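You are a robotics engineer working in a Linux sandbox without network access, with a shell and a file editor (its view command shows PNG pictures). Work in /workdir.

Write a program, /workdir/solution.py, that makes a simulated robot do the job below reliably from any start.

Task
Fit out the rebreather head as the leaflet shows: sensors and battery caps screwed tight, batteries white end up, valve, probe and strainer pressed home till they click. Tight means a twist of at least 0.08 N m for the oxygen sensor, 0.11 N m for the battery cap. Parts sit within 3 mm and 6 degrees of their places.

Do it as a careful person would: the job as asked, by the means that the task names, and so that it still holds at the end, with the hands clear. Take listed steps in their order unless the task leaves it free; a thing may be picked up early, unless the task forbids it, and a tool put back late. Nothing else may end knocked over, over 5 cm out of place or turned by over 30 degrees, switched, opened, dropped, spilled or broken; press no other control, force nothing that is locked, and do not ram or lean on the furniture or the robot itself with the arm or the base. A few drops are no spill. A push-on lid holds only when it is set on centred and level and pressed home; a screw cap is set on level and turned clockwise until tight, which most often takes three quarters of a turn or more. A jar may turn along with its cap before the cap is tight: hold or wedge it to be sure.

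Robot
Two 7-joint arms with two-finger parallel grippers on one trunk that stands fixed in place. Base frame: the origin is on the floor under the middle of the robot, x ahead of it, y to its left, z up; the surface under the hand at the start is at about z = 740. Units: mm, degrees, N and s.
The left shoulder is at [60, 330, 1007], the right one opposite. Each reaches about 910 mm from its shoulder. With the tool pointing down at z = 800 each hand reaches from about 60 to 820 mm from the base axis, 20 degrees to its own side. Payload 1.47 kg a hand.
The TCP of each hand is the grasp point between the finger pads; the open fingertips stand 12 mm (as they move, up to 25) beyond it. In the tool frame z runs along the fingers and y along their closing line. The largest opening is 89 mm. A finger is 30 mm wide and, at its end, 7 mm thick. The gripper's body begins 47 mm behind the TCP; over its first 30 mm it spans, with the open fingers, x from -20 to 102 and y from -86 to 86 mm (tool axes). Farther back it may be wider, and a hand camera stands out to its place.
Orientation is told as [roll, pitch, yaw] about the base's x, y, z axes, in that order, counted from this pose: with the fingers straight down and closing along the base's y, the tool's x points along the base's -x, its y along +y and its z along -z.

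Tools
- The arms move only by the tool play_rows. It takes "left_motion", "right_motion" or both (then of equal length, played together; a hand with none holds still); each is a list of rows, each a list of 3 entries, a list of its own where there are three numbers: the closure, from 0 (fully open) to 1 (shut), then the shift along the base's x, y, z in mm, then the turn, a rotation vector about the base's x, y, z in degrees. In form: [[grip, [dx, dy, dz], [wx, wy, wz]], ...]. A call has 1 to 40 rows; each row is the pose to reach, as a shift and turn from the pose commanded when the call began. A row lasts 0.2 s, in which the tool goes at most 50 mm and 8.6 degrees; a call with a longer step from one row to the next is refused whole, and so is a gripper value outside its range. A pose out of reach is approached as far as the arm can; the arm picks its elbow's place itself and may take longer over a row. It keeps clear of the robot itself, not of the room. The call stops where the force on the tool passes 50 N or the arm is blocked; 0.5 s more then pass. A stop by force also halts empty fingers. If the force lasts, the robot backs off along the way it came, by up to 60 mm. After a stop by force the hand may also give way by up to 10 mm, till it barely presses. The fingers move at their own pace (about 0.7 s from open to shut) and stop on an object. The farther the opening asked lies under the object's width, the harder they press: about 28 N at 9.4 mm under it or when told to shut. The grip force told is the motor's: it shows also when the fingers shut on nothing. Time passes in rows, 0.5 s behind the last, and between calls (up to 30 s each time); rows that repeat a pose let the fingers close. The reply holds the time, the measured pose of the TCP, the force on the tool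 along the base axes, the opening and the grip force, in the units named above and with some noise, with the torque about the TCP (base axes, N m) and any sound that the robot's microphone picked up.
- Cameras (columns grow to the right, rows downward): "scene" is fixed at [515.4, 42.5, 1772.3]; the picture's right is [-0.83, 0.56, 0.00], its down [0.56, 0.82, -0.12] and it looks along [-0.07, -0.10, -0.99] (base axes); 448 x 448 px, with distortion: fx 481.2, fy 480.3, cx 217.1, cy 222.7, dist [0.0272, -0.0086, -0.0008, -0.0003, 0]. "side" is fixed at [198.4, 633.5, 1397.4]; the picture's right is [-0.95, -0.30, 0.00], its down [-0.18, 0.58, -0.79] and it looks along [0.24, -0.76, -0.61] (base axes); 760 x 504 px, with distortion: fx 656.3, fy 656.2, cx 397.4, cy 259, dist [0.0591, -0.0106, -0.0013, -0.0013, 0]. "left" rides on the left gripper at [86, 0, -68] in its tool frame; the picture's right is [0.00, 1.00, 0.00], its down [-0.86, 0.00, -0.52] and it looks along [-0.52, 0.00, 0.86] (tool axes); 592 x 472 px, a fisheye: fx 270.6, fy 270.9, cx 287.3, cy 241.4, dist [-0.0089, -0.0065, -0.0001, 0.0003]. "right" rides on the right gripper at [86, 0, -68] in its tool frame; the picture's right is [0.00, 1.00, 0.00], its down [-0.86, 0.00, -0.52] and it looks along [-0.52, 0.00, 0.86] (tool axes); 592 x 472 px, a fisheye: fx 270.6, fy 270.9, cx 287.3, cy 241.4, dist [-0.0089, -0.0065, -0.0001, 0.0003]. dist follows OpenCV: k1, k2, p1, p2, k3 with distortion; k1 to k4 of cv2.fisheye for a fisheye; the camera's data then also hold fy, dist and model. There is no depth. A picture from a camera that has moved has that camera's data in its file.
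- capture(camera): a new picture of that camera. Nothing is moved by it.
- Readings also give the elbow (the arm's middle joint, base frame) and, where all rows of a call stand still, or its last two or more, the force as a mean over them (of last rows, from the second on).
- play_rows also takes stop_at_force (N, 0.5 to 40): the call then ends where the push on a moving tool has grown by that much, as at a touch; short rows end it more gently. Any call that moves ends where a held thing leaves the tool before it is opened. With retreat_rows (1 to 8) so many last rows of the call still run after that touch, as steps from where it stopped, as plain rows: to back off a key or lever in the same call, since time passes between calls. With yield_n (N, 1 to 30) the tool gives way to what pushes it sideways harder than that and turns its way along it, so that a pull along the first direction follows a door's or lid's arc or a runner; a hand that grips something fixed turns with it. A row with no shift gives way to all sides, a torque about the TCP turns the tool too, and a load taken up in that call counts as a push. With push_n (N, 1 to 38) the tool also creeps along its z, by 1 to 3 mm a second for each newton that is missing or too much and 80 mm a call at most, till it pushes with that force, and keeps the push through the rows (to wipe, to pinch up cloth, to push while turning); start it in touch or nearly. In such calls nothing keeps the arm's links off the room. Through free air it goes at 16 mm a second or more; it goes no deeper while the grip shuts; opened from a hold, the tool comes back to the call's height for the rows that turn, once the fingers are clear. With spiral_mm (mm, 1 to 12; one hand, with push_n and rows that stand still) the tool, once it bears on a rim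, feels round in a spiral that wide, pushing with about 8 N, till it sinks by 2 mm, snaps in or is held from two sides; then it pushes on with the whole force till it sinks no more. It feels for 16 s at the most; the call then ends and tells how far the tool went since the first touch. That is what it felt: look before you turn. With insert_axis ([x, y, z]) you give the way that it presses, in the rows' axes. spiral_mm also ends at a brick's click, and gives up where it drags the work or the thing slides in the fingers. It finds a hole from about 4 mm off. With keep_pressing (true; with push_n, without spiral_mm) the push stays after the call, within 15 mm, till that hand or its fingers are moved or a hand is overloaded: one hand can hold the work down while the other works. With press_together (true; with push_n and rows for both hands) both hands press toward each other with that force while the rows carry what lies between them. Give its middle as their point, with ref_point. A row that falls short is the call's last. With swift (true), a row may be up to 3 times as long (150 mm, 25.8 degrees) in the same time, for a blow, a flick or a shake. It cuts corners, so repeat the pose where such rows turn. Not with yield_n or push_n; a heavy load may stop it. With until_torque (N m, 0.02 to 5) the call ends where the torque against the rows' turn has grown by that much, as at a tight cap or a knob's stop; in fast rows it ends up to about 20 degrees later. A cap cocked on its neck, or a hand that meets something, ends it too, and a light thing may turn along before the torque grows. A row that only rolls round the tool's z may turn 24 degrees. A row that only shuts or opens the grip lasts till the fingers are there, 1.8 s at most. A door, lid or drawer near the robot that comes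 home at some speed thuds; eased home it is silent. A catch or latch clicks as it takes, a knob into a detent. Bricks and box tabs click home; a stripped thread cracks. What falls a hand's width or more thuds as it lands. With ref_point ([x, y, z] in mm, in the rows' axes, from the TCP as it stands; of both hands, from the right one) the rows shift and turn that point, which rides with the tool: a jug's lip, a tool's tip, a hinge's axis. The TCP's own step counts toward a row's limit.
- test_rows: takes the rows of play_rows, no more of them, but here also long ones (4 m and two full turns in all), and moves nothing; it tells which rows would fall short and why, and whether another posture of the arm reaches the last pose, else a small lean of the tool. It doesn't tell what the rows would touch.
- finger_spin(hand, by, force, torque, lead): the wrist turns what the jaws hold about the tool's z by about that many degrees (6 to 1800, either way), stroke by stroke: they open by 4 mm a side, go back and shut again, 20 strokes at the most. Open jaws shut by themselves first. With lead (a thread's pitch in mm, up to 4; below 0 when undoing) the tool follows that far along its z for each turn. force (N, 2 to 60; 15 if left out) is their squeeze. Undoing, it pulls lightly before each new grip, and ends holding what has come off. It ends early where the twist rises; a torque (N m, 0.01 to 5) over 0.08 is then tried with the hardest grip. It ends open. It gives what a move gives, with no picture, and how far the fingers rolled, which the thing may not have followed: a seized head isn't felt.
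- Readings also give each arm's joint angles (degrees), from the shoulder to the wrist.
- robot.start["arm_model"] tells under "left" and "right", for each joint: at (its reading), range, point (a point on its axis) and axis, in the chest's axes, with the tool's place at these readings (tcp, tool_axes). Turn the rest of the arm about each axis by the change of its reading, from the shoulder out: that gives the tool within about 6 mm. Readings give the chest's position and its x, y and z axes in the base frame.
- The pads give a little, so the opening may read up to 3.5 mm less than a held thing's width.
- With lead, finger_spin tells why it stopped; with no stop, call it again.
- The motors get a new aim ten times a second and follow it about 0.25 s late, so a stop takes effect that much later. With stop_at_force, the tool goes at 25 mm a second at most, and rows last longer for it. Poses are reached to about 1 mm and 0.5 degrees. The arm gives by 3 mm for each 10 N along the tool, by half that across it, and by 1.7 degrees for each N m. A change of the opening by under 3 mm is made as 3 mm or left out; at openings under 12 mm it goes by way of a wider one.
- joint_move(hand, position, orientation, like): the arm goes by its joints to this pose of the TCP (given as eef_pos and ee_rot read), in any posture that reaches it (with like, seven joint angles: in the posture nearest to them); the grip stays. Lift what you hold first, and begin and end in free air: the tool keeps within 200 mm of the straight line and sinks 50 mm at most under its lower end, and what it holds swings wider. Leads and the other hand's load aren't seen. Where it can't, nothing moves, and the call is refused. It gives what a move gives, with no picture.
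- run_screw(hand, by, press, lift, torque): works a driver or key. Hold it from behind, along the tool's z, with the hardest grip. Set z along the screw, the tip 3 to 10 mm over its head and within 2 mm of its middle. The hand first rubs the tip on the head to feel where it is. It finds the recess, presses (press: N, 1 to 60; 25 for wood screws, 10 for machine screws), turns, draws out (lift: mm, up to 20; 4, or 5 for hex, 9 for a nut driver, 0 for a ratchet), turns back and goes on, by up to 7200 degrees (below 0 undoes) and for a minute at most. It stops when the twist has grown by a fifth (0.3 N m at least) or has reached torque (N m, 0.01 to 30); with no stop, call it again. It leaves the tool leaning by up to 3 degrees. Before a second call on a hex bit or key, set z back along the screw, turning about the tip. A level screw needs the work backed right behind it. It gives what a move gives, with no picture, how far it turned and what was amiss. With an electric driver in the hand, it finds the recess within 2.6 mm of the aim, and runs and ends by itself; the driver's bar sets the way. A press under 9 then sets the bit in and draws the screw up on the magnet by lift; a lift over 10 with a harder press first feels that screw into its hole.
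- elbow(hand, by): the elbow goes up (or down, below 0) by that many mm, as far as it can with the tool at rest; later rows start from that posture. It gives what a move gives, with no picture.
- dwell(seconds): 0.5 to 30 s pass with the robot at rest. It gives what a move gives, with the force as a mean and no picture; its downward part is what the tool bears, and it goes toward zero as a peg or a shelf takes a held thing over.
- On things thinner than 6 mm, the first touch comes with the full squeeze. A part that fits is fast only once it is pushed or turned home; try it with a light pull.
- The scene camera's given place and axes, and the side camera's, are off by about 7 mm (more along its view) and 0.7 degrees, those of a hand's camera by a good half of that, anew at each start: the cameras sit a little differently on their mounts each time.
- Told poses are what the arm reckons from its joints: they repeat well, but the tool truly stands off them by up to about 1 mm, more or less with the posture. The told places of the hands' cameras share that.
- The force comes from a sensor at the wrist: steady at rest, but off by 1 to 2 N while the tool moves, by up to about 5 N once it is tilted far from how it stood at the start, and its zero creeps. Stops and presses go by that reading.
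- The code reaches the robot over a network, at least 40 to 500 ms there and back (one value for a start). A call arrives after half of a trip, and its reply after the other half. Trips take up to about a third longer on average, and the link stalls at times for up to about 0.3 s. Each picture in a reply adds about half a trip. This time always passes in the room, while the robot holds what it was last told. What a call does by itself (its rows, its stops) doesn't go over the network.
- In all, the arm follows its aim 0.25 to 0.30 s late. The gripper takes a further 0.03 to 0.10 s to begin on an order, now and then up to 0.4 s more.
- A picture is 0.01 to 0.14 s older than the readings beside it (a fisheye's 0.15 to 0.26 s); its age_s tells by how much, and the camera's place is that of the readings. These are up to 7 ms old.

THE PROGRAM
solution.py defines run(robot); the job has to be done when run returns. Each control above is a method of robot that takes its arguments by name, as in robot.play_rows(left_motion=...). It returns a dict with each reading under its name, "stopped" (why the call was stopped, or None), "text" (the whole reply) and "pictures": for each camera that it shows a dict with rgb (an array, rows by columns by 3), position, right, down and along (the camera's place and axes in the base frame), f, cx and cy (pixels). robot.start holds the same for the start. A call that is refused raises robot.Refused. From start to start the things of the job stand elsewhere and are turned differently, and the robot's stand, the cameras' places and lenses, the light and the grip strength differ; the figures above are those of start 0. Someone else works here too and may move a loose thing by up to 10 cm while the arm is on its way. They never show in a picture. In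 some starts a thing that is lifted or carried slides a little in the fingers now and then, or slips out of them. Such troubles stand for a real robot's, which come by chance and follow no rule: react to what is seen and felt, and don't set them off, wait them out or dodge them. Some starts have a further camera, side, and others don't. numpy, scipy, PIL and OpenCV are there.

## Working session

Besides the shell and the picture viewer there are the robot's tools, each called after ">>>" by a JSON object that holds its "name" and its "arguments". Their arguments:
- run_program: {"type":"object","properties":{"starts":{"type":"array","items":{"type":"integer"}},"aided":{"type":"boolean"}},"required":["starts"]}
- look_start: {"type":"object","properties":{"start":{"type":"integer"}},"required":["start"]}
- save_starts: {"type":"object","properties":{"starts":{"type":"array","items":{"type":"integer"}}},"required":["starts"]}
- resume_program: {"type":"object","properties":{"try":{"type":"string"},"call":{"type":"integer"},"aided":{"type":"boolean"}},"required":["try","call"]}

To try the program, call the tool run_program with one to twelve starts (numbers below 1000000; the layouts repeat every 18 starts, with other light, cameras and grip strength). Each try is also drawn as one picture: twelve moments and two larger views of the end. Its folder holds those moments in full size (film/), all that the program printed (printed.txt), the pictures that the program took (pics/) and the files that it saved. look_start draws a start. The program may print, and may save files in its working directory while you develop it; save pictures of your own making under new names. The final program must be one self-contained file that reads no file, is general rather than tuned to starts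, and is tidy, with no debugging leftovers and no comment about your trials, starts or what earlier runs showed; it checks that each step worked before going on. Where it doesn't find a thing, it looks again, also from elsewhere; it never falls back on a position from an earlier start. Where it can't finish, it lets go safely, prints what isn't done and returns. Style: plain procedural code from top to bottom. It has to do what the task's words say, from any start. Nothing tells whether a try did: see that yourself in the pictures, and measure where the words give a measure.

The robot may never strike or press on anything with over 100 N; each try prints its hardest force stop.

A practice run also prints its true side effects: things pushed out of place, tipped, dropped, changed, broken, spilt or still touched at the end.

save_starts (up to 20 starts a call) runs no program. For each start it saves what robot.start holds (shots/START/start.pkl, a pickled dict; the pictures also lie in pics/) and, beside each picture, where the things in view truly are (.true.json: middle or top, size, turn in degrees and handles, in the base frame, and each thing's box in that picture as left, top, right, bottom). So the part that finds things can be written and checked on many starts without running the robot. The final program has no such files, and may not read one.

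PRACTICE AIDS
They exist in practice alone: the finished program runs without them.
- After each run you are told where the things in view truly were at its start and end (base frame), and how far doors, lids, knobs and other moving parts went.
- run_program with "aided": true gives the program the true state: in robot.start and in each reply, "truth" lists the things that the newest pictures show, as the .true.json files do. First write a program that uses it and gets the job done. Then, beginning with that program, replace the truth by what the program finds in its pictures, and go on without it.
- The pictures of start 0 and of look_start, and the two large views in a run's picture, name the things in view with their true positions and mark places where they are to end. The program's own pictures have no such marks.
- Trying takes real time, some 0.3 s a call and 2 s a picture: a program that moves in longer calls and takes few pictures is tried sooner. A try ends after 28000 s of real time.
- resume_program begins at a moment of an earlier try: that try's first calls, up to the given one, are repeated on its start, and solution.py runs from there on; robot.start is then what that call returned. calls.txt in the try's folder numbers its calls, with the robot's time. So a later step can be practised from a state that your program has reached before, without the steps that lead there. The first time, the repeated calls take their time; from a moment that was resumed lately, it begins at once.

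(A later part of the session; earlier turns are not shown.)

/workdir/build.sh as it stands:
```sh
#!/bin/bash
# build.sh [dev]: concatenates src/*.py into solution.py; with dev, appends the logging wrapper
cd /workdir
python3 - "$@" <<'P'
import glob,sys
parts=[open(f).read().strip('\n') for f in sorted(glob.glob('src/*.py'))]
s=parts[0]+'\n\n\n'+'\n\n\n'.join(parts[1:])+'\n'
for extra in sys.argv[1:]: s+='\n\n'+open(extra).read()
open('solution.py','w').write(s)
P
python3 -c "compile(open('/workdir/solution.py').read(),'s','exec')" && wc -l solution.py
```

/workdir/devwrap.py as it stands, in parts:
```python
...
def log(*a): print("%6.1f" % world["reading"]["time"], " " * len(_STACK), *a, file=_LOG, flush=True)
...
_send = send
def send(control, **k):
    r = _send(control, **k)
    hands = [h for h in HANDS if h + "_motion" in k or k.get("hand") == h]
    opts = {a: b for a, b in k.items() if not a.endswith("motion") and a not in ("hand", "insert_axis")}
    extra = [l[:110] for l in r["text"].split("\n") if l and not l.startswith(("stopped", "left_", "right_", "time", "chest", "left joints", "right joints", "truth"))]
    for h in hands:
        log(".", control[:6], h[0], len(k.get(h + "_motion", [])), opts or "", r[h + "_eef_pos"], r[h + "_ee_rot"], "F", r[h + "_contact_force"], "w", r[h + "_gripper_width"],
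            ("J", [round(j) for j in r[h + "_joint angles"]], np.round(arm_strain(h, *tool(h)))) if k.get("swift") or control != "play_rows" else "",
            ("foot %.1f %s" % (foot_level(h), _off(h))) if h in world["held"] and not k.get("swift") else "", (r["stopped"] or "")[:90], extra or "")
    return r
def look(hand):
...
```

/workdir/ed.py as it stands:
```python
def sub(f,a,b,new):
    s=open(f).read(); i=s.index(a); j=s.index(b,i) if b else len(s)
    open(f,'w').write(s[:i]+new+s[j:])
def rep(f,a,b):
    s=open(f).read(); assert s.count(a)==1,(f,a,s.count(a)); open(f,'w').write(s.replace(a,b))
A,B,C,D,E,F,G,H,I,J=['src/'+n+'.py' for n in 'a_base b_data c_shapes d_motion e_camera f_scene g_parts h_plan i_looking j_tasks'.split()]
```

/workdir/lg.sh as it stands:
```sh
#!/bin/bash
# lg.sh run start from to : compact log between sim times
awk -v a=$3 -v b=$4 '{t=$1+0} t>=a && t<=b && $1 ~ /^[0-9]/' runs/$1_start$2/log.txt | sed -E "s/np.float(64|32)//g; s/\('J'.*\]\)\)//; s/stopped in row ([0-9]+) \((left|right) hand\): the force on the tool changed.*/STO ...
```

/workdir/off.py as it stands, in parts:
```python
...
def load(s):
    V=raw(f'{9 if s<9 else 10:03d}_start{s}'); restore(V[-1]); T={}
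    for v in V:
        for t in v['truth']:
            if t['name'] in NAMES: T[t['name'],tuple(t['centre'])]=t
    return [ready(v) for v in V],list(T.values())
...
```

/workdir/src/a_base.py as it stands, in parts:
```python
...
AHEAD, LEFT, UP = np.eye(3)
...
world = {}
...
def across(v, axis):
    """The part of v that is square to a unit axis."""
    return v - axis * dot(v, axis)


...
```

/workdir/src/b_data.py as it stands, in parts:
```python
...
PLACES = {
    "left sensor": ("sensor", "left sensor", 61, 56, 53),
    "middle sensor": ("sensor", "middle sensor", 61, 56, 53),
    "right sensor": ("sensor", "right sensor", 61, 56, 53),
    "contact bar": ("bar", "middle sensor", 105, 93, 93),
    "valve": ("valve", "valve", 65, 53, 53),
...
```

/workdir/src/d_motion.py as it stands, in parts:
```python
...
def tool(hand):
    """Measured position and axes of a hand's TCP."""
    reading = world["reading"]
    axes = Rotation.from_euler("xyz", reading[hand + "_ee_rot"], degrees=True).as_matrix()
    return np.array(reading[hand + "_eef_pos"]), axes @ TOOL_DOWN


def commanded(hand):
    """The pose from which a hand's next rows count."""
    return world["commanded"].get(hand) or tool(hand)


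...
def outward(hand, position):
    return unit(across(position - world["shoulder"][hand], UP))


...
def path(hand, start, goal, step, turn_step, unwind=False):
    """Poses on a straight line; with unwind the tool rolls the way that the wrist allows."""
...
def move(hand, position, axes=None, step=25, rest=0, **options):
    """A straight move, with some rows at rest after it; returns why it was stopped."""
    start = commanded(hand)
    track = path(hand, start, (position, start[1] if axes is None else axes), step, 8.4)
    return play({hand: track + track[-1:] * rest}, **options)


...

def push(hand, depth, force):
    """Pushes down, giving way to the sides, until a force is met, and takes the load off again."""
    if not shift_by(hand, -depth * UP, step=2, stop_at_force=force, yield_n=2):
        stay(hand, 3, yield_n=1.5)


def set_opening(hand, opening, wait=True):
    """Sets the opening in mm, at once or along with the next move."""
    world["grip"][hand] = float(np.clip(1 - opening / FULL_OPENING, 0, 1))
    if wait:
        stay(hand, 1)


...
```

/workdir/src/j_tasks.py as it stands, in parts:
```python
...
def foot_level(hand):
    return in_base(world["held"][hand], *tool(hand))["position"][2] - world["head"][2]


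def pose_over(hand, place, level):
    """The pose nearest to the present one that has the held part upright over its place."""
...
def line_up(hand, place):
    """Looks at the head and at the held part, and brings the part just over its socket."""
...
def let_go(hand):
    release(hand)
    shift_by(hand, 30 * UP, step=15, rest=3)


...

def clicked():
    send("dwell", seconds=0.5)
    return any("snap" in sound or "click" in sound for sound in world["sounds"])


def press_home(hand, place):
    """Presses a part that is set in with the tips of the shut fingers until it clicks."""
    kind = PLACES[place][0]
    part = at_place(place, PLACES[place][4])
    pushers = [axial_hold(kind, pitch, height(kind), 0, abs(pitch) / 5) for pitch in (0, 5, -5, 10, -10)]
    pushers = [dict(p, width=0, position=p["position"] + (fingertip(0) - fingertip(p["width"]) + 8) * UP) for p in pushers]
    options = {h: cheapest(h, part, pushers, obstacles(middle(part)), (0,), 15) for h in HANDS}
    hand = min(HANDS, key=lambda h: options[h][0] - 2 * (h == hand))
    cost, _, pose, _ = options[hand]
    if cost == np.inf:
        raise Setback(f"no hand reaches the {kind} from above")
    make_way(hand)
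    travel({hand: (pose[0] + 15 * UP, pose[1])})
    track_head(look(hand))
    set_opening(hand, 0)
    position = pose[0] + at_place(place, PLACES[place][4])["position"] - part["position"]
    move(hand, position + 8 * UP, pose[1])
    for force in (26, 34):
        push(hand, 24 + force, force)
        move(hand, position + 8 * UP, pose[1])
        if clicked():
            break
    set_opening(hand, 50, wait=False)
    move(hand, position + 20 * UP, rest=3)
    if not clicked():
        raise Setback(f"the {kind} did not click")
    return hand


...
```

```bash
cd /workdir && ./lg.sh 014 26 600 700 230
```

```text
 603.3 . l 2 [524.1, 132.1, 946.6] [45.1, 0.1, -180.0] F [0.3, -0.6, 0.1] w 41.2 
 603.3 grasp hold p[ 0. 0. 62.9] pitch 0.0 roll 0.0 e-1.00 lean 45
 603.3 > close_on [left]
 605.9 . l 7 {stop_at_force: 5} [523.8, 111.5, 925.2] [45.1, 0.2, -180.0] F [0.1, -0.7, 0.2] w 41.2 
 607.7 . l 1 [524.0, 111.9, 925.2] [45.1, 0.2, -179.9] F [0.4, -0.2, 0.4] w 24.4 
 609.4 . r 1 [524.2, 70.3, 905.7] [0.1, -44.9, 89.7] F [0.7, 0.0, -0.1] w 41.2 
 611.4 . r 3 [523.9, 27.7, 948.0] [0.1, -44.9, 89.7] F [0.4, -0.3, -0.1] w 41.2 
 611.4 > set_in [left, valve]
 615.8 . r 16 {swift: True} [369.3, -499.8, 997.3] [-0.3, -0.2, 151.1] F [0.2, 0.2, -0.1] w 41.2 
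 619.3 . l 10 {swift: True} [646.8, -7.6, 926.7] [0.0, 0.2, 149.9] F [0.1, -0.6, -0.3] w 24.4 
 619.3 look l #48
 619.3 < fit_head ((0.87), head [580.2 -29.9 740.6 -0.1]
 619.3 < follow_top_hold (hold p[-0.9 0.1 62.8] pitch 1.0 roll 0.0 e0.66, err [-0.5 -0.5 0.4] tilt 0.8/1)
 623.1 . l 7 [645.8, -7.6, 882.4] [-0.2, 1.0, 149.9] F [0.2, -0.9, -0.1] w 24.4 foot 79.0 [-0.4 -0.3] 
 623.1 look l #49
 623.1 < fit_head ((0.84), head [580.2 -29.8 740.5 -0.1]
 623.1 < follow_top_hold (hold p[-1. 0.1 62.6] pitch 1.2 roll -0.1 e0.57, err [-0. 0.4 0.3] tilt 0.2/0)
 626.5 . l 4 [646.2, -7.7, 873.7] [-0.2, 1.0, 149.9] F [0.0, -0.9, -0.3] w 24.4 foot 70.6 [-0.1 -0.3] 
 628.9 . l 11 {stop_at_force: 4} [646.0, -8.0, 866.1] [-0.2, 0.9, 149.9] F [-0.1, -0.4, 0.3] w 24.4 foot 63.0 [-0.2 0. ] STOP6
 646.8 . l 2 {push_n: 8, spiral_mm: 3} [645.9, -8.0, 859.6] [-0.1, 1.9, 148.7] F [1.7, -1.3, 6.6] w 24.4 foot 56.5 [0.8 0.2] [the left tool went since the first touch: [-0.2, -0.2, -5.3]]
 648.6 . l 3 {yield_n: 1.5} [646.1, -8.3, 859.6] [-0.2, 1.5, 150.1] F [2.5, -1.4, 6.3] w 24.4 foot 56.5 [0.7 0.2] 
 648.6 < feel_for_hole hold p[-1. 0.1 62.6] pitch 1.2 roll -0.1 e0.57
 653.7 . l 18 {stop_at_force: 25, yield_n: 2} [645.4, -7.6, 846.1] [-0.2, 2.3, 150.2] F [2.7, -1.1, 28.6] w 24.4 foot 43.0 [ 0.6 -0. ] [heard: snap]
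 655.5 . l 3 {yield_n: 1.5} [645.4, -7.6, 846.0] [-0.2, 2.3, 150.2] F [2.8, -1.0, 28.9] w 24.4 foot 42.9 [ 0.6 -0. ] 
 657.0 . l 1 [634.8, -2.5, 816.4] [-0.3, -1.0, 150.1] F [0.1, -0.4, 1.2] w 31.6 stopped in row 1 (left hand): the force on the tool passed its limit at 50 N (the readings [stops so far: 1, the hardest at 50 N]
 659.5 . l 6 [634.3, -2.5, 846.1] [-0.4, -1.1, 150.1] F [0.1, -0.6, 0.4] w 31.6 [stops so far: 1, the hardest at 50 N]
 661.1 look l #50
 661.1 < fit_head ((0.77), head [580.7 -29.8 740.7 -0.2]
 661.1 < seen_in_place (valve, np.True_)
 661.1 > fill [probe]
 661.1 < plan (inf, (left, array([ 459. , -127.8, 758.1]), None))
 661.1 > rearrange [probe]
 661.1 > pick [left]
 668.6 . l 12 {swift: True} [458.7, -127.8, 888.6] [0.3, -0.3, 67.2] F [0.1, -0.4, -0.3] w 24.8 [heard: pop, stops so far: 1, the hardest at 50 N]
 668.6 look l #51
 673.5 . l 14 {swift: True} [426.8, -126.7, 822.9] [-9.8, -0.5, 156.8] F [0.1, -0.8, -0.4] w 24.8 [stops so far: 1, the hardest at 50 N]
 673.5 look l #52
 673.5 < inspect probe c[ 458.8 -127.7 758.1] a[0.92, -0.4, 0.06] e0.59 c0.83 err [ 1.8 -0.7 0.1] tilt 86.3/90
 673.5 < plan (inf, (left, array([ 458.8, -127.7, 758.1]), None))
 673.5 > rearrange [probe]
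 673.5 > pick [left]
 681.1 . l 12 {swift: True} [437.2, -171.7, 889.6] [0.1, 0.1, 101.4] F [0.3, -0.4, 0.5] w 48.8 [heard: thud, stops so far: 1, the hardest at 50 N]
 681.1 look l #53
 686.0 . l 13 {swift: True} [437.7, -175.2, 835.3] [-2.6, 0.5, -168.7] F [0.0, -0.5, 0.3] w 48.8 [stops so far: 1, the hardest at 50 N]
 686.0 look l #54
 686.0 < inspect cap c[ 438. -171.9 764.3] a[0.0, -0.0, 1.0] e0.73 c0.84 err [-0. 0.1 -0.7] tilt 0.0/0
 692.9 . l 10 {swift: True} [437.6, -172.1, 836.0] [0.0, 0.0, -167.0] F [0.0, -0.7, 0.6] w 48.8 [stops so far: 1, the hardest at 50 N]
 692.9 grasp hold p[ 0. 0. 40.5] pitch 0.0 roll 0.0 e-1.00 lean 0
 692.9 > close_on [left]
 696.3 . l 11 {stop_at_force: 5} [437.9, -172.1, 790.3] [-0.1, 0.0, -167.0] F [-0.1, -0.5, 0.4] w 48.8 [stops so far: 1, the hardest at 50 N]
 698.0 . l 1 [437.8, -172.1, 790.6] [-0.1, 0.0, -167.0] F [0.1, -0.3, 0.5] w 32.8 [stops so far: 1, the hardest at 50 N]
 699.8 . l 3 [437.8, -171.9, 816.0] [-0.1, 0.0, -167.0] F [0.2, -0.7, 0.0] w 32.8 foot 35.0 [stops so far: 1, the hardest at 50 N]
 699.8 > put_down [left]
```

```bash
cd /workdir && for s in 20 21 29 31 26; do echo == $s; ./lg.sh 014 $s 0 9999 170 | grep -E "stop_at_force: (19|21|25|26|34)|heard|press_home|spiral" | sed 's/stops so far.*//' | head -24; done
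```

```text
== 20
 619.6 . l 2 {push_n: 8, spiral_mm: 3} [686.9, -102.3, 858.3] [0.0, 21.2, 148.6] F [1.8, -2.4, 8.5] w 24.6 foot 56.1 [-1.2 -0.1] [the left tool went since the first touch
 625.6 . l 18 {stop_at_force: 25, yield_n: 2} [688.9, -103.9, 852.1] [-0.1, 21.0, 149.7] F [-1.7, 1.4, 1.6] w 24.6 foot 49.9 [ 0.9 -0. ] STOP18
 721.4 . r 2 {push_n: 8, spiral_mm: 3} [691.6, -154.1, 857.7] [0.9, 4.5, -160.2] F [0.5, -0.4, 0.2] w 14.8 foot 56.4 [-2.1 -0.3] stopped in row 2 (right hand): it sank an
 726.5 . r 16 {stop_at_force: 21, yield_n: 2} [694.2, -153.7, 851.3] [0.9, 3.5, -160.3] F [-0.2, -0.9, 0.6] w 14.8 foot 50.0 [-0.6 0.2] STOP15
1444.2 . l 14 {stop_at_force: 19, yield_n: 2} [636.0, -126.4, 887.7] [0.2, 21.4, 140.0] F [0.3, 0.3, 0.5] w 37.1 foot 119.6 [2.2 1.1] STOP12
== 21
 723.1 . r 2 {push_n: 8, spiral_mm: 3} [647.9, -56.6, 859.7] [0.2, -0.6, -149.1] F [-1.2, -1.5, 8.3] w 24.5 foot 56.5 [0.8 0.1] [the right tool went since the first touch
 729.9 . r 18 {stop_at_force: 25, yield_n: 2} [650.8, -54.6, 844.7] [0.5, 1.0, -150.1] F [-1.0, -0.9, 28.8] w 24.5 foot 41.5 [6.1 0.2] 
 737.8 > press_home [right, valve]
 749.8 . r 26 {stop_at_force: 26, yield_n: 2} [650.7, -55.2, 875.0] [0.1, 0.5, -160.1] F [-0.5, -0.8, 1.9] w 0.0 STOP20
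 758.5 . r 30 {stop_at_force: 34, yield_n: 2} [650.6, -55.7, 875.5] [0.0, -1.2, -160.0] F [-1.0, -0.8, 4.1] w 0.0 STOP23
 765.7 ! press_home the valve did not click
 800.2 > press_home [valve]
 817.1 . r 26 {stop_at_force: 26, yield_n: 2} [649.8, -55.4, 876.4] [0.0, 0.6, -160.2] F [-1.2, -0.7, 2.6] w 0.0 STOP19
 825.6 . r 30 {stop_at_force: 34, yield_n: 2} [652.9, -54.4, 876.8] [0.2, 0.6, -160.1] F [-0.8, -0.6, 2.1] w 0.0 STOP22
 832.4 ! press_home the valve did not click
 866.2 > press_home [valve]
 882.8 . r 26 {stop_at_force: 26, yield_n: 2} [650.1, -55.4, 876.7] [-0.1, 0.4, -160.0] F [-0.6, -0.8, 2.2] w 0.0 STOP18
 891.4 . r 30 {stop_at_force: 34, yield_n: 2} [652.2, -54.5, 876.7] [0.4, -0.5, -159.9] F [1.0, 0.1, 1.9] w 0.0 STOP22
 898.2 ! press_home the valve did not click
 935.9 > press_home [valve]
 952.8 . r 26 {stop_at_force: 26, yield_n: 2} [650.3, -55.7, 877.0] [-0.3, 0.5, -160.1] F [-0.5, -0.7, 2.2] w 0.0 STOP19
 961.3 . r 30 {stop_at_force: 34, yield_n: 2} [651.9, -55.6, 876.7] [0.2, -0.4, -160.0] F [-0.9, -0.5, 2.5] w 0.0 STOP22
 967.9 ! press_home the valve did not click
1035.3 . l 2 [422.9, -43.3, 851.2] [-0.1, 20.1, -150.1] F [1.1, 0.4, -0.4] w 31.8 [heard: thud]
== 29
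 649.7 . l 2 {push_n: 8, spiral_mm: 3} [644.6, 43.0, 859.8] [0.0, 0.3, 150.8] F [-1.8, -2.9, 7.9] w 24.8 foot 56.3 [-1.4 0.1] [the left tool went since the first touch: [
 655.6 . l 18 {stop_at_force: 25, yield_n: 2} [646.5, 42.2, 840.5] [-0.3, 1.5, 149.6] F [-0.4, -2.9, 23.9] w 24.8 foot 37.0 [ 1.9 -0.5] [heard: snap]
 806.2 . r 2 {push_n: 8, spiral_mm: 3} [644.5, -5.6, 858.7] [-0.5, 3.4, -149.9] F [0.3, 1.0, 0.5] w 14.8 foot 56.4 [-1. 0.5] stopped in row 2 (right hand): it sank and be
 811.2 . r 16 {stop_at_force: 21, yield_n: 2} [645.8, -3.7, 853.5] [-0.3, 2.5, -149.9] F [0.8, 0.5, 0.3] w 14.8 foot 51.2 [ 0.1 -0.3] STOP14
1585.0 . r 2 {push_n: 8, spiral_mm: 3} [594.5, 21.8, 890.3] [0.1, 0.6, -150.0] F [0.1, 0.0, 0.7] w 38.0 foot 120.9 [2.8 0.2] stopped in row 2 (right hand): it sank and be
1589.2 . r 14 {stop_at_force: 19, yield_n: 2} [594.7, 21.8, 889.3] [0.0, 1.3, -150.0] F [-0.9, -0.8, 0.8] w 38.0 foot 119.9 [3.4 0.2] STOP10
== 31
 717.0 . r 2 {push_n: 8, spiral_mm: 3} [594.0, 41.6, 861.5] [0.3, 0.3, -149.0] F [-0.7, -0.9, 9.6] w 24.9 foot 56.6 [-1.8 -0.1] [the right tool went since the first touch
 723.0 . r 18 {stop_at_force: 25, yield_n: 2} [596.9, 42.6, 840.3] [-0.1, 1.4, -150.1] F [0.2, -1.0, 23.5] w 24.9 foot 35.4 [2.5 0.1] [heard: snap]
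 792.0 . l 2 {push_n: 8, spiral_mm: 3} [595.8, -1.4, 860.4] [2.1, 4.0, 150.1] F [0.0, -0.2, 1.6] w 14.8 foot 55.9 [-0.6 -1.3] stopped in row 2 (left hand): it sank and be
 796.9 . l 15 {stop_at_force: 21, yield_n: 2} [597.0, -3.1, 855.0] [2.1, 3.2, 150.0] F [-0.5, 0.2, 1.6] w 14.8 foot 50.4 [ 0.4 -0.5] STOP13
1301.6 . r 13 {stop_at_force: 19, yield_n: 2} [540.7, 17.9, 888.7] [-0.2, 10.9, -140.2] F [-0.7, -0.6, 1.3] w 37.5 foot 117.9 [2.6 0.4] STOP10
== 26
 646.8 . l 2 {push_n: 8, spiral_mm: 3} [645.9, -8.0, 859.6] [-0.1, 1.9, 148.7] F [1.7, -1.3, 6.6] w 24.4 foot 56.5 [0.8 0.2] [the left tool went since the first touch: [-
 653.7 . l 18 {stop_at_force: 25, yield_n: 2} [645.4, -7.6, 846.1] [-0.2, 2.3, 150.2] F [2.7, -1.1, 28.6] w 24.4 foot 43.0 [ 0.6 -0. ] [heard: snap]
 668.6 . l 12 {swift: True} [458.7, -127.8, 888.6] [0.3, -0.3, 67.2] F [0.1, -0.4, -0.3] w 24.8 [heard: pop, 
 681.1 . l 12 {swift: True} [437.2, -171.7, 889.6] [0.1, 0.1, 101.4] F [0.3, -0.4, 0.5] w 48.8 [heard: thud, 
 936.5 . r 2 {push_n: 8, spiral_mm: 3} [603.0, -121.6, 858.5] [0.5, 3.8, -160.4] F [0.6, 0.3, 0.3] w 14.8 foot 56.1 [-2.1 0.5] stopped in row 2 (right hand): it sank and 
 942.0 . r 16 {stop_at_force: 21, yield_n: 2} [605.5, -121.2, 853.0] [0.3, 2.8, -160.5] F [-0.4, 0.6, 0.1] w 14.8 foot 50.6 [-0.7 0.8] STOP13
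1350.8 . r 2 {push_n: 8, spiral_mm: 3} [558.5, -127.9, 876.2] [0.2, 1.6, -160.4] F [-0.1, 1.4, -0.3] w 32.8 foot 95.4 [-0.1 -0. ] stopped in row 2 (right hand): it sank a
1611.8 . r 2 {push_n: 8, spiral_mm: 3} [573.6, -70.2, 890.2] [-0.2, 0.6, -148.9] F [-0.8, -0.6, 8.6] w 38.0 foot 120.0 [ 2.4 -2.1] [the right tool went since the first to
1617.7 . r 14 {stop_at_force: 19, yield_n: 2} [574.3, -70.9, 873.6] [0.2, 1.1, -149.9] F [-1.3, -0.5, 20.4] w 36.8 foot 103.4 [ 2.9 -0.9] [heard: snap, 
```

```bash
cd /workdir && ls runs/014_start26 runs/014_start21; grep -n "" runs/014_start21/calls.txt | sed -n 1,5p; free -m; ls runs
```

```text
runs/014_start21:
calls.txt
film
film.png
log.txt
pics
printed.txt
solution.py
views.pkl

runs/014_start26:
calls.txt
film
film.png
log.txt
pics
printed.txt
solution.py
views.pkl
1:1 4.6 s play_rows
2:2 4.9 s capture
3:3 5.5 s capture
4:4 9.6 s play_rows
5:5 12.6 s play_rows
               total        used        free      shared  buff/cache   available
Mem:            3984         309        3727          13         142        3674
Swap:              0           0           0
002_start9
003_start0
004_start0
004_start1
005_start0
005_start11
005_start13
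005_start16
005_start17
005_start2
005_start3
005_start5
005_start9
006_start0
006_start18
006_start36
006_start54
007_start108
007_start126
007_start7
007_start72
007_start90
008_start0
008_start5
009_start0
009_start1
009_start2
009_start3
009_start4
009_start5
009_start6
009_start7
009_start8
010_start10
010_start11
010_start12
010_start13
010_start14
010_start15
010_start16
010_start17
010_start9
011_start0
011_start1
011_start10
011_start14
011_start17
011_start3
011_start5
011_start7
011_start9
012_start0
013_start0
014_start20
014_start21
014_start22
014_start23
014_start24
014_start26
014_start28
014_start29
014_start30
014_start31
014_start33
014_start34
```

```bash
cd /workdir && for s in 20 21 29 31 26; do echo == $s; ./lg.sh 014 $s 0 9999 260 | grep -B1 -E "spiral" | sed 's/stops so far.*//; s/stopped in row 2//; s/the [a-z]* tool went since the first touch//' | grep -v '^--' | cut -c1-250; done
```

```text
== 20
 601.7 . l 10 {stop_at_force: 4} [689.5, -104.0, 864.9] [0.0, 20.2, 150.1] F [0.5, 0.2, 1.1] w 25.0 foot 62.6 [ 0.7 -0.2] STOP6
 619.6 . l 2 {push_n: 8, spiral_mm: 3} [686.9, -102.3, 858.3] [0.0, 21.2, 148.6] F [1.8, -2.4, 8.5] w 24.6 foot 56.1 [-1.2 -0.1] [: [-2.1, 1.5, -5.9]]
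 712.8 . r 10 {stop_at_force: 4} [695.0, -153.8, 865.3] [0.2, 3.6, -160.2] F [0.0, -0.3, 0.2] w 14.8 foot 64.0 [ 0.3 -0.2] STOP5
 721.4 . r 2 {push_n: 8, spiral_mm: 3} [691.6, -154.1, 857.7] [0.9, 4.5, -160.2] F [0.5, -0.4, 0.2] w 14.8 foot 56.4 [-2.1 -0.3]  (right hand): it sank and bears again, or is held from two sides; the com [the right tool went since the first tou
== 21
 705.2 . r 10 {stop_at_force: 4} [647.0, -57.2, 866.4] [0.0, -0.5, -150.1] F [-0.2, -0.8, 0.5] w 24.5 foot 63.2 [-0.1 -0. ] STOP6
 723.1 . r 2 {push_n: 8, spiral_mm: 3} [647.9, -56.6, 859.7] [0.2, -0.6, -149.1] F [-1.2, -1.5, 8.3] w 24.5 foot 56.5 [0.8 0.1] [: [0.7, 0.6, -5.8]]
== 29
 631.9 . l 10 {stop_at_force: 4} [645.6, 42.3, 866.7] [-0.2, 0.1, 150.1] F [0.0, -0.6, -0.4] w 24.8 foot 63.2 [-0.4 -0. ] STOP5
 649.7 . l 2 {push_n: 8, spiral_mm: 3} [644.6, 43.0, 859.8] [0.0, 0.3, 150.8] F [-1.8, -2.9, 7.9] w 24.8 foot 56.3 [-1.4 0.1] [: [-1.1, 0.6, -5.2]]
 801.0 . r 11 {stop_at_force: 4} [645.1, -3.3, 866.5] [0.0, 2.8, -150.0] F [0.5, 0.1, 0.0] w 14.8 foot 64.2 [ 0.1 -0.6] STOP5
 806.2 . r 2 {push_n: 8, spiral_mm: 3} [644.5, -5.6, 858.7] [-0.5, 3.4, -149.9] F [0.3, 1.0, 0.5] w 14.8 foot 56.4 [-1. 0.5]  (right hand): it sank and bears again, or is held from two sides; the com [: 
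1582.2 . r 11 {stop_at_force: 4} [592.8, 20.9, 900.0] [0.1, 0.0, -150.0] F [-0.4, 0.0, 0.0] w 38.0 foot 130.6 [0.6 0.1] STOP5
1585.0 . r 2 {push_n: 8, spiral_mm: 3} [594.5, 21.8, 890.3] [0.1, 0.6, -150.0] F [0.1, 0.0, 0.7] w 38.0 foot 120.9 [2.8 0.2]  (right hand): it sank and bears again, or is held from two sides; the com [: 
== 31
 699.4 . r 11 {stop_at_force: 4} [595.9, 42.4, 867.8] [0.1, 0.1, -149.9] F [0.0, 0.6, 1.4] w 24.9 foot 62.9 [0. 0.] STOP6
 717.0 . r 2 {push_n: 8, spiral_mm: 3} [594.0, 41.6, 861.5] [0.3, 0.3, -149.0] F [-0.7, -0.9, 9.6] w 24.9 foot 56.6 [-1.8 -0.1] [: [-1.8, -1.1, -5.2]]
 785.8 . l 11 {stop_at_force: 4} [595.4, -4.4, 868.7] [0.5, 3.6, 150.1] F [0.3, 0.1, 0.6] w 14.8 foot 64.1 [ 0.1 -0.3] STOP5
 792.0 . l 2 {push_n: 8, spiral_mm: 3} [595.8, -1.4, 860.4] [2.1, 4.0, 150.1] F [0.0, -0.2, 1.6] w 14.8 foot 55.9 [-0.6 -1.3]  (left hand): it sank and bears again, or is held from two sides; the comm [: 
== 26
 628.9 . l 11 {stop_at_force: 4} [646.0, -8.0, 866.1] [-0.2, 0.9, 149.9] F [-0.1, -0.4, 0.3] w 24.4 foot 63.0 [-0.2 0. ] STOP6
 646.8 . l 2 {push_n: 8, spiral_mm: 3} [645.9, -8.0, 859.6] [-0.1, 1.9, 148.7] F [1.7, -1.3, 6.6] w 24.4 foot 56.5 [0.8 0.2] [: [-0.2, -0.2, -5.3]]
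 931.4 . r 10 {stop_at_force: 4} [606.0, -120.7, 866.2] [-0.4, 3.4, -160.3] F [-0.1, 0.6, -0.1] w 14.8 foot 63.8 [ 0.6 -0.3] STOP5
 936.5 . r 2 {push_n: 8, spiral_mm: 3} [603.0, -121.6, 858.5] [0.5, 3.8, -160.4] F [0.6, 0.3, 0.3] w 14.8 foot 56.1 [-2.1 0.5]  (right hand): it sank and bears again, or is held from two sides; the com [
1342.7 . r 9 {stop_at_force: 4} [559.3, -127.6, 882.5] [0.3, 0.2, -160.1] F [-0.2, 1.1, -0.2] w 32.8 foot 101.7 [-0.2 0. ] STOP5
1350.8 . r 2 {push_n: 8, spiral_mm: 3} [558.5, -127.9, 876.2] [0.2, 1.6, -160.4] F [-0.1, 1.4, -0.3] w 32.8 foot 95.4 [-0.1 -0. ]  (right hand): it sank and bears again, or is held from two sides; the com [the right tool went since the first to
1593.4 . r 11 {stop_at_force: 4} [573.6, -72.9, 900.1] [-0.3, 0.4, -150.1] F [-0.5, 1.5, -0.1] w 38.0 foot 129.9 [0.9 0.2] STOP5
1611.8 . r 2 {push_n: 8, spiral_mm: 3} [573.6, -70.2, 890.2] [-0.2, 0.6, -148.9] F [-0.8, -0.6, 8.6] w 38.0 foot 120.0 [ 2.4 -2.1] [: [-0.4, 2.1, -0.3], 
```

```bash
cd /workdir && cat > resume.py <<'E'
def _resume():
    """restores the world of the last look before the moment of resuming"""
    import json
    cfg = json.load(open("/workdir/resume.json"))[str(_START)]
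    V = []
    with open(f"/workdir/runs/{cfg['try']}/views.pkl", "rb") as f:
        while True:
            try: v = pickle.load(f); v.pop("png"); V.append(v)
            except EOFError: break
    return V[cfg["view"]], cfg
def dev_run(robot):
    v, cfg = _resume()
    world.update(v["world"]); world.update(robot=robot, reading=robot.start)
    if "arm_model" not in robot.start: robot.start["arm_model"] = pickle.load(open("/workdir/shots/0/start.pkl", "rb"))["arm_model"]
    for k, x in cfg.get("extra", {}).items(): world.setdefault(k, x)
    send("dwell", seconds=0.5)
    globals()["robot"] = robot
    exec(open("/workdir/" + cfg["code"]).read(), globals())
E
cat > rs.py <<'E'
"""rs.py TRY VIEW CODEFILE: sets up a resume and prints the call number"""
import json,sys,re,os
t,view,code=sys.argv[1],int(sys.argv[2]),sys.argv[3]
cfg=json.load(open('resume.json')) if os.path.exists('resume.json') else {}
cfg[t.split('start')[1]]={'try':t,'view':view,'code':code}
json.dump(cfg,open('resume.json','w'))
caps=[l.split() for l in open(f'runs/{t}/calls.txt') if 'capture' in l]
print(caps[view])
E
./lg.sh 014 21 690 740 200; python3 rs.py 014_start21 56 x1.py
```

```text
 692.6 . l 13 {swift: True} [369.9, 499.8, 996.8] [0.2, -0.1, -151.0] F [0.5, 0.2, 0.1] w 41.3 
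 695.8 . r 10 {swift: True} [646.3, -57.2, 926.5] [0.0, 0.1, -150.1] F [0.4, -0.4, -0.7] w 24.5 
 695.8 look r #52
 695.8 < fit_head ((0.85), head [580.3 -79.7 740. 0.3]
 695.8 < follow_top_hold (hold p[-1. -0.2 63.6] pitch 0.7 roll 0.2 e0.54, err [-0.3 0.6 -0.6] tilt 0.6/0)
 699.7 . r 7 [646.7, -57.3, 882.6] [0.0, 0.7, -150.1] F [0.0, -0.6, -0.5] w 24.5 foot 79.0 [ 0.3 -0. ] 
 699.7 look r #53
 699.7 < fit_head ((0.82), head [580.4 -79.7 740.2 0.3]
 699.7 < follow_top_hold (hold p[-0.2 -0.2 63. ] pitch -0.2 roll 0.2 e0.63, err [-0.3 0.9 0.1] tilt 1.0/0)
 702.9 . r 4 [646.6, -57.1, 872.9] [0.0, -0.5, -150.1] F [0.3, -0.9, -0.5] w 24.5 foot 69.7 [-0.4 -0.3] 
 705.2 . r 10 {stop_at_force: 4} [647.0, -57.2, 866.4] [0.0, -0.5, -150.1] F [-0.2, -0.8, 0.5] w 24.5 foot 63.2 [-0.1 -0. ] STOP6
 723.1 . r 2 {push_n: 8, spiral_mm: 3} [647.9, -56.6, 859.7] [0.2, -0.6, -149.1] F [-1.2, -1.5, 8.3] w 24.5 foot 56.5 [0.8 0.1] [the right tool went since the first touch: [0.7, 0.6, -5.8]]
 724.9 . r 3 {yield_n: 1.5} [647.6, -56.6, 859.6] [0.3, -0.3, -150.1] F [-1.5, -1.6, 8.2] w 24.5 foot 56.3 [0.9 0.1] 
 724.9 < feel_for_hole hold p[-0.2 -0.2 63. ] pitch -0.2 roll 0.2 e0.63
 729.9 . r 18 {stop_at_force: 25, yield_n: 2} [650.8, -54.6, 844.7] [0.5, 1.0, -150.1] F [-1.0, -0.9, 28.8] w 24.5 foot 41.5 [6.1 0.2] 
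 731.6 . r 3 {yield_n: 1.5} [650.8, -54.6, 844.6] [0.4, 1.0, -150.1] F [-0.7, -0.9, 28.9] w 24.5 foot 41.4 [6.1 0. ] 
 733.7 . r 1 [650.8, -54.4, 843.4] [0.5, 1.1, -150.1] F [0.2, -0.5, 0.1] w 31.5 
 736.1 . r 6 [643.8, -58.5, 849.0] [0.0, -0.6, -150.1] F [0.2, -0.6, -0.2] w 31.5 
 737.8 > press_home [right, valve]
['219', '777.9', 's', 'capture']
```

```bash
cd /workdir && python3 - <<'E'
from ed import *
sub(D,'def push(hand','def set_opening','''def load(hand):
    """The force with which something bears a hand up."""
    return world["reading"][hand + "_contact_force"][2]


def press(hand, spot, force, depth):
    """From a touch, presses down in steps until a click, a force or a depth; then takes the load off.

    The arm gives way under the load, also outward, so its aim is moved to keep the TCP over a spot.
    """
    (aim, axes), zero, lowest = commanded(hand), load(hand), tool(hand)[0][2] - depth
    step = 2.5 * UP + 0.5 * outward(hand, spot)
    for _ in range(30):
        aim = aim - step - 0.8 * across(tool(hand)[0] - spot, UP)
        if move(hand, aim, axes, rest=2):
            return
        world["commanded"][hand] = aim, axes
        if clicked() or load(hand) - zero > force or tool(hand)[0][2] < lowest:
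            break
    move(hand, tool(hand)[0], axes, step=5, rest=2)


''')
rep(D,'def send(control','''def clicked():
    return any("snap" in sound or "click" in sound for sound in world["sounds"])


def send(control''')
sub(J,'def clicked():','def press_home','')
E
cat > x1.py <<'E'
hand=[h for h in world["held"]][0]; place=[p for p in PLACES if p not in world["fitted"]][0]
world["sounds"].clear()
kind,_,rim,seat,home=PLACES[place]
move(hand,*pose_over(hand,place,rim+14),rest=2)
line_up(hand,place)
pose=pose_over(hand,place,seat-8)
move(hand,*pose,step=2.5,stop_at_force=4)
press(hand,pose[0],9,foot_level(hand)-seat)
log("second")
press(hand,pose[0],27,foot_level(hand)-seat+3)
send("dwell",seconds=1); log(world["sounds"])
let_go(hand)
look(hand)
E
python3 rs.py 014_start21 53 x1.py; ./build.sh devwrap.py resume.py
```

```text
['193', '700.4', 's', 'capture']
1994 solution.py
```

>>> {"name": "resume_program", "arguments": {"try": "014_start21", "call": 193, "aided": true}}

```text
start 21: the program ran to its end; ended at 738 s after 25 calls; force stops 0; side effects: none; picture: runs/015_start21/film.png
truly, at the start (base frame, mm): sensor contact bar middle [540.0, 115.0, 769.0], turned -90.0 degrees; battery middle [611.0, -343.0, 783.0], turned 129.0 degrees; battery middle [378.0, -329.0, 749.0], turned -90.0 degrees; centre tube middle [651.0, 189.0, 791.0], turned 81.0 degrees; water trap sleeve middle [421.0, -150.0, 769.0], turned -152.0 degrees; oxygen sensor middle [600.0, 127.0, 766.0], turned 67.0 degrees; oxygen sensor middle [644.0, 57.0, 766.0], turned -59.0 degrees; oxygen sensor middle [415.0, 171.0, 765.0], turned 74.0 degrees; battery cap middle [395.0, 18.0, 757.0], turned 92.0 degrees; battery cap middle [557.0, -295.0, 765.0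], turned -69.0 degrees; solenoid valve middle [442.0, -248.0, 764.0], turned -26.0 degrees; temperature probe middle [584.0, -197.0, 758.0], turned 75.0 degrees; strainer cap middle [675.0, -260.0, 759.0], turned 153.0 degrees; rebreather head middle [580.0, -80.0, 797.0], turned -90.0 degrees; rebreather job board middle [555.0, -80.0, 754.0], turned -90.0 degrees
truly, at the end (base frame, mm): sensor contact bar middle [538.0, -80.0, 839.0], turned -90.0 degrees; battery middle [611.0, -343.0, 783.0], turned 129.0 degrees; battery middle [378.0, -329.0, 749.0], turned -90.0 degrees; centre tube middle [651.0, 189.0, 791.0], turned 81.0 degrees; water trap sleeve middle [421.0, -150.0, 769.0], turned -152.0 degrees; oxygen sensor middle [538.0, -136.0, 819.0], turned 145.0 degrees; oxygen sensor middle [538.0, -80.0, 819.0], turned 95.0 degrees; oxygen sensor middle [538.0, -24.0, 819.0], turned 134.0 degrees; battery cap middle [395.0, 18.0, 757.0], turned 92.0 degrees; battery cap middle [557.0, -295.0, 765.0], turned -69.0 degrees; solenoid valve middle [646.0, -58.0, 820.0], turned 153.0 degrees; temperature probe middle [584.0, -197.0, 758.0], turned 75.0 degrees; strainer cap middle [675.0, -260.0, 759.0], turned 153.0 degrees; rebreather head middle [580.0, -80.0, 797.0], turned -90.0 degrees; rebreather job board middle [555.0, -80.0, 754.0], turned -90.0 degrees; rebreather head leaflet middle [849.0, -80.0, 873.0], turned -84.0 degrees
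```

```bash
cd /workdir && ./lg.sh 015 21 0 9999 200
```

```text
 703.7 . r 3 [646.5, -57.4, 882.6] [0.0, 0.7, -150.1] F [-0.1, -0.4, -0.6] w 24.5 foot 79.0 [ 0.1 -0. ] 
 703.7 look r #0
 703.7 < fit_head ((0.83), head [580.3 -79.8 740.2 0.3]
 703.7 < follow_top_hold (hold p[-0.2 -0.3 63. ] pitch -0.2 roll 0.3 e0.62, err [-0.5 0.8 0.1] tilt 1.0/0)
 706.2 . r 4 [646.6, -57.3, 882.3] [0.5, -0.3, -150.1] F [0.2, -0.3, -0.6] w 24.5 foot 79.0 [-0.1 0.4] 
 706.2 look r #1
 706.2 < fit_head ((0.84), head [580.2 -79.8 740.1 0.2]
 706.2 < follow_top_hold (hold p[ 0.2 -0.2 62.7] pitch -0.8 roll 0.3 e0.56, err [0.4 0.4 1.1] tilt 0.5/1)
 708.7 . r 4 [646.3, -57.5, 872.5] [0.0, -0.8, -150.1] F [0.2, -0.6, -0.7] w 24.5 foot 69.7 [-0.5 -0.2] 
 710.7 . r 10 {stop_at_force: 4} [646.3, -57.7, 865.7] [0.0, -0.8, -150.1] F [0.3, -0.5, 0.7] w 24.5 foot 62.9 [-0.6 -0. ] STOP6
 712.2 . r 3 [646.4, -57.6, 865.7] [0.0, -0.8, -150.1] F [-0.7, -0.9, 3.1] w 24.5 foot 62.9 [-0.5 -0. ] 
 713.7 . r 3 [646.7, -57.2, 864.5] [0.1, -0.8, -150.2] F [-1.6, -1.8, 5.4] w 24.5 foot 61.7 [ 0. -0.1] 
 715.2 . r 3 [646.4, -57.1, 862.6] [0.1, -0.6, -150.2] F [-0.6, -1.9, 5.2] w 24.5 foot 59.8 [ 0. -0.4] 
 716.7 . r 3 [646.5, -57.2, 862.1] [0.0, -0.6, -150.1] F [-1.9, -1.3, 7.9] w 24.5 foot 59.3 [ 0. -0.3] 
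 718.2 . r 3 [646.7, -57.3, 861.4] [0.0, -0.4, -150.1] F [-1.3, -0.9, 9.6] w 24.5 foot 58.6 [ 0.4 -0.2] 
 719.7 . r 3 [646.7, -57.2, 861.0] [0.1, -0.4, -150.1] F [-1.9, -2.0, 12.0] w 24.5 foot 58.2 [ 0.4 -0.1] 
 721.6 . r 5 [647.1, -57.1, 861.1] [0.0, -0.7, -150.1] F [0.9, -0.2, 0.3] w 24.5 foot 58.3 [ 0.5 -0.1] 
 721.6 second
 723.1 . r 3 [646.9, -57.2, 861.1] [0.0, -0.5, -150.1] F [1.0, 0.0, 2.9] w 24.5 foot 58.3 [ 0.5 -0.1] 
 724.6 . r 3 [646.8, -57.1, 861.1] [0.1, -0.5, -150.1] F [-0.2, -1.3, 7.0] w 24.5 foot 58.3 [ 0.5 -0.2] 
 726.1 . r 3 [646.6, -57.2, 861.1] [0.1, -0.3, -150.2] F [0.4, -1.1, 8.8] w 24.5 foot 58.3 [ 0.5 -0.2] 
 727.6 . r 3 [646.7, -57.2, 860.9] [0.2, -0.3, -150.2] F [-1.2, -1.8, 12.6] w 24.5 foot 58.1 [ 0.6 -0. ] 
 729.0 . r 3 [646.5, -57.1, 860.5] [0.2, -0.1, -150.2] F [-0.8, -1.6, 14.3] w 24.5 foot 57.7 [ 0.6 -0.2] 
 730.6 . r 3 [646.1, -57.2, 855.9] [0.1, -0.1, -150.1] F [0.3, -0.4, 11.8] w 24.5 foot 53.1 [ 0.2 -0.4] [heard: snap]
 732.4 . r 5 [646.4, -57.1, 855.9] [0.0, -0.7, -150.1] F [0.7, -0.3, 0.5] w 24.5 foot 53.1 [-0.1 -0.5] 
 734.3 [heard: snap]
 735.6 . r 1 [646.4, -57.1, 856.0] [0.0, -0.7, -150.1] F [0.4, -0.4, 0.0] w 31.5 
 737.7 . r 6 [646.3, -57.0, 885.9] [0.0, -0.7, -150.1] F [0.4, -0.4, 0.0] w 31.5 
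 737.7 look r #2
 737.7 END {left sensor: 53, middle sensor: 53, right sensor: 53, contact bar: 93}
```

```bash
cd /workdir && for s in 26 29; do grep -n "missed the" runs/014_start$s/log.txt | head -2; done; ./lg.sh 014 26 750 850 200 | sed 's/.stops so far.*//' | grep -v "look "
```

```text
351: 777.1    ! close_on the left hand missed the probe
352: 777.1   ! pick the left hand missed the probe
320: 684.3    ! close_on the left hand missed the probe
321: 684.3   ! pick the left hand missed the probe
 750.2 . r 2 [584.7, -180.0, 875.1] [-0.1, 0.1, -160.0] F [0.1, 0.2, -0.6] w 25.2 
 750.2 < plan ((6.9), (left, array([ 459.9, -124.2, 758.2]), hold p[ 0. 0. 61.] pitch 0.0 roll 0.0 e-1.00))
 750.2 > pick [left]
 757.0 . r 15 {swift: True} [369.8, -500.1, 997.4] [0.1, -0.1, 151.3] F [0.3, 0.1, -0.4] w 25.2 
 762.0 . l 17 {swift: True} [460.2, -124.5, 888.0] [-0.2, 0.0, 66.4] F [-0.2, -0.3, 0.5] w 30.8 
 767.5 . l 14 {swift: True} [446.9, -118.2, 822.8] [0.2, 1.2, 156.3] F [0.2, -0.5, 0.6] w 30.8 
 767.5 < inspect probe c[ 459.6 -124.1 758. ] a[0.93, -0.38, 0.03] e0.66 c0.87 err [ 0.6 -0.1 -1. ] tilt 88.5/90
 772.9 . l 12 {swift: True} [446.4, -118.8, 822.4] [0.0, 1.7, 157.8] F [0.0, -0.3, 0.2] w 30.8 
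 772.9 grasp hold p[-12. 0. 20.] pitch 90.0 roll 0.0 e-1.00 lean 1
 772.9 > close_on [left]
 775.5 . l 10 {stop_at_force: 5} [446.8, -118.9, 794.8] [-0.1, 1.8, 157.7] F [0.3, -0.9, 1.4] w 30.8 STOP8
 777.1 . l 2 [447.3, -118.7, 821.9] [0.2, 1.2, 158.3] F [0.0, -0.6, 0.4] w 30.8 
 777.1 ! close_on the left hand missed the probe
 777.1 ! pick the left hand missed the probe
 777.1 ! fill the left hand missed the probe
 777.1 > survey [probe]
 782.4 . l 20 {swift: True} [369.9, 499.6, 997.5] [-0.2, -0.4, -151.2] F [0.0, -0.3, 0.7] w 88.4 
 785.0 . r 6 {swift: True} [369.6, -499.9, 997.2] [0.1, -0.1, 151.3] F [0.2, 0.1, -1.0] w 88.8 
 788.6 . l 12 {swift: True} [467.4, 132.5, 976.4] [0.2, 11.8, 154.1] F [-0.1, -0.3, 0.7] w 88.4 
 788.6 . r 12 {swift: True} [464.4, -183.9, 975.4] [0.0, 12.0, -160.1] F [-0.1, 0.2, -0.7] w 88.8 
 794.9 . l 8 {swift: True} [623.2, 161.3, 976.2] [0.1, 12.2, 163.1] F [-0.1, -0.6, 0.7] w 88.4 
 794.9 . r 8 {swift: True} [621.5, -214.2, 975.2] [0.0, 12.0, -168.4] F [0.1, 0.1, -0.7] w 88.8 
 800.0 . l 9 {swift: True} [530.2, 313.8, 976.3] [0.2, 11.8, 177.9] F [-0.1, -0.7, 0.9] w 88.4 
 800.0 . r 9 {swift: True} [530.2, -364.3, 975.5] [0.0, 12.2, 175.8] F [0.0, 0.6, -0.7] w 88.8 
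 800.0 < fit_head ((0.26), head [581. -31. 740. 0.1]
 800.0 < fit_head ((0.23), head [560.8 -27.3 739.9 7.4]
 805.7 . l 8 {swift: True} [551.8, 204.0, 995.3] [0.0, 11.8, 165.7] F [0.4, -0.3, 0.9] w 88.4 
 805.7 . r 8 {swift: True} [551.6, -202.4, 995.2] [0.0, 12.1, -165.7] F [0.0, 0.2, -0.7] w 88.8 
 812.2 . r 12 {swift: True} [369.7, -500.0, 997.1] [0.0, 0.0, 151.3] F [0.1, 0.6, -0.7] w 88.8 
 815.5 . l 10 {swift: True} [527.7, -9.7, 915.8] [0.1, 12.0, 144.0] F [0.1, -0.1, 0.6] w 88.4 
 815.5 < find_sockets ((0.5176425), head [563. -68. 740. -31.]
 815.5 < fit_head ((0.76), head [561.5 -67.2 740.2 -30.3]
 825.2 . l 11 {swift: True} [451.4, 99.7, 975.5] [0.0, 12.2, 149.2] F [0.0, -0.1, 1.0] w 88.4 
 825.2 . r 11 {swift: True} [444.4, -217.1, 975.4] [0.0, 11.8, -163.7] F [-0.2, 0.2, -0.4] w 88.8 
 830.1 . l 8 {swift: True} [605.2, 128.5, 975.8] [0.0, 12.0, 159.5] F [-0.1, -0.5, 0.7] w 88.4 
 830.1 . r 8 {swift: True} [601.9, -248.3, 974.9] [0.0, 12.0, -171.0] F [-0.2, 0.2, -0.6] w 88.8 
 835.1 . l 9 {swift: True} [511.1, 281.3, 976.0] [0.0, 12.1, 173.9] F [0.0, -0.5, 0.5] w 88.4 
 835.1 . r 9 {swift: True} [511.6, -396.2, 975.1] [0.1, 12.0, 171.6] F [0.3, 0.4, -0.7] w 88.8 
 835.1 < seen_in_place (probe, np.False_)
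 835.1 < find_loose_parts 
 835.1 > fill [probe]
 835.1 < plan ((9.3), (left, array([ 459. , -124. , 759.6]), hold p[ 0. 0. 61.] pitch 0.0 roll 0.0 e-1.00))
 835.1 > pick [left]
```

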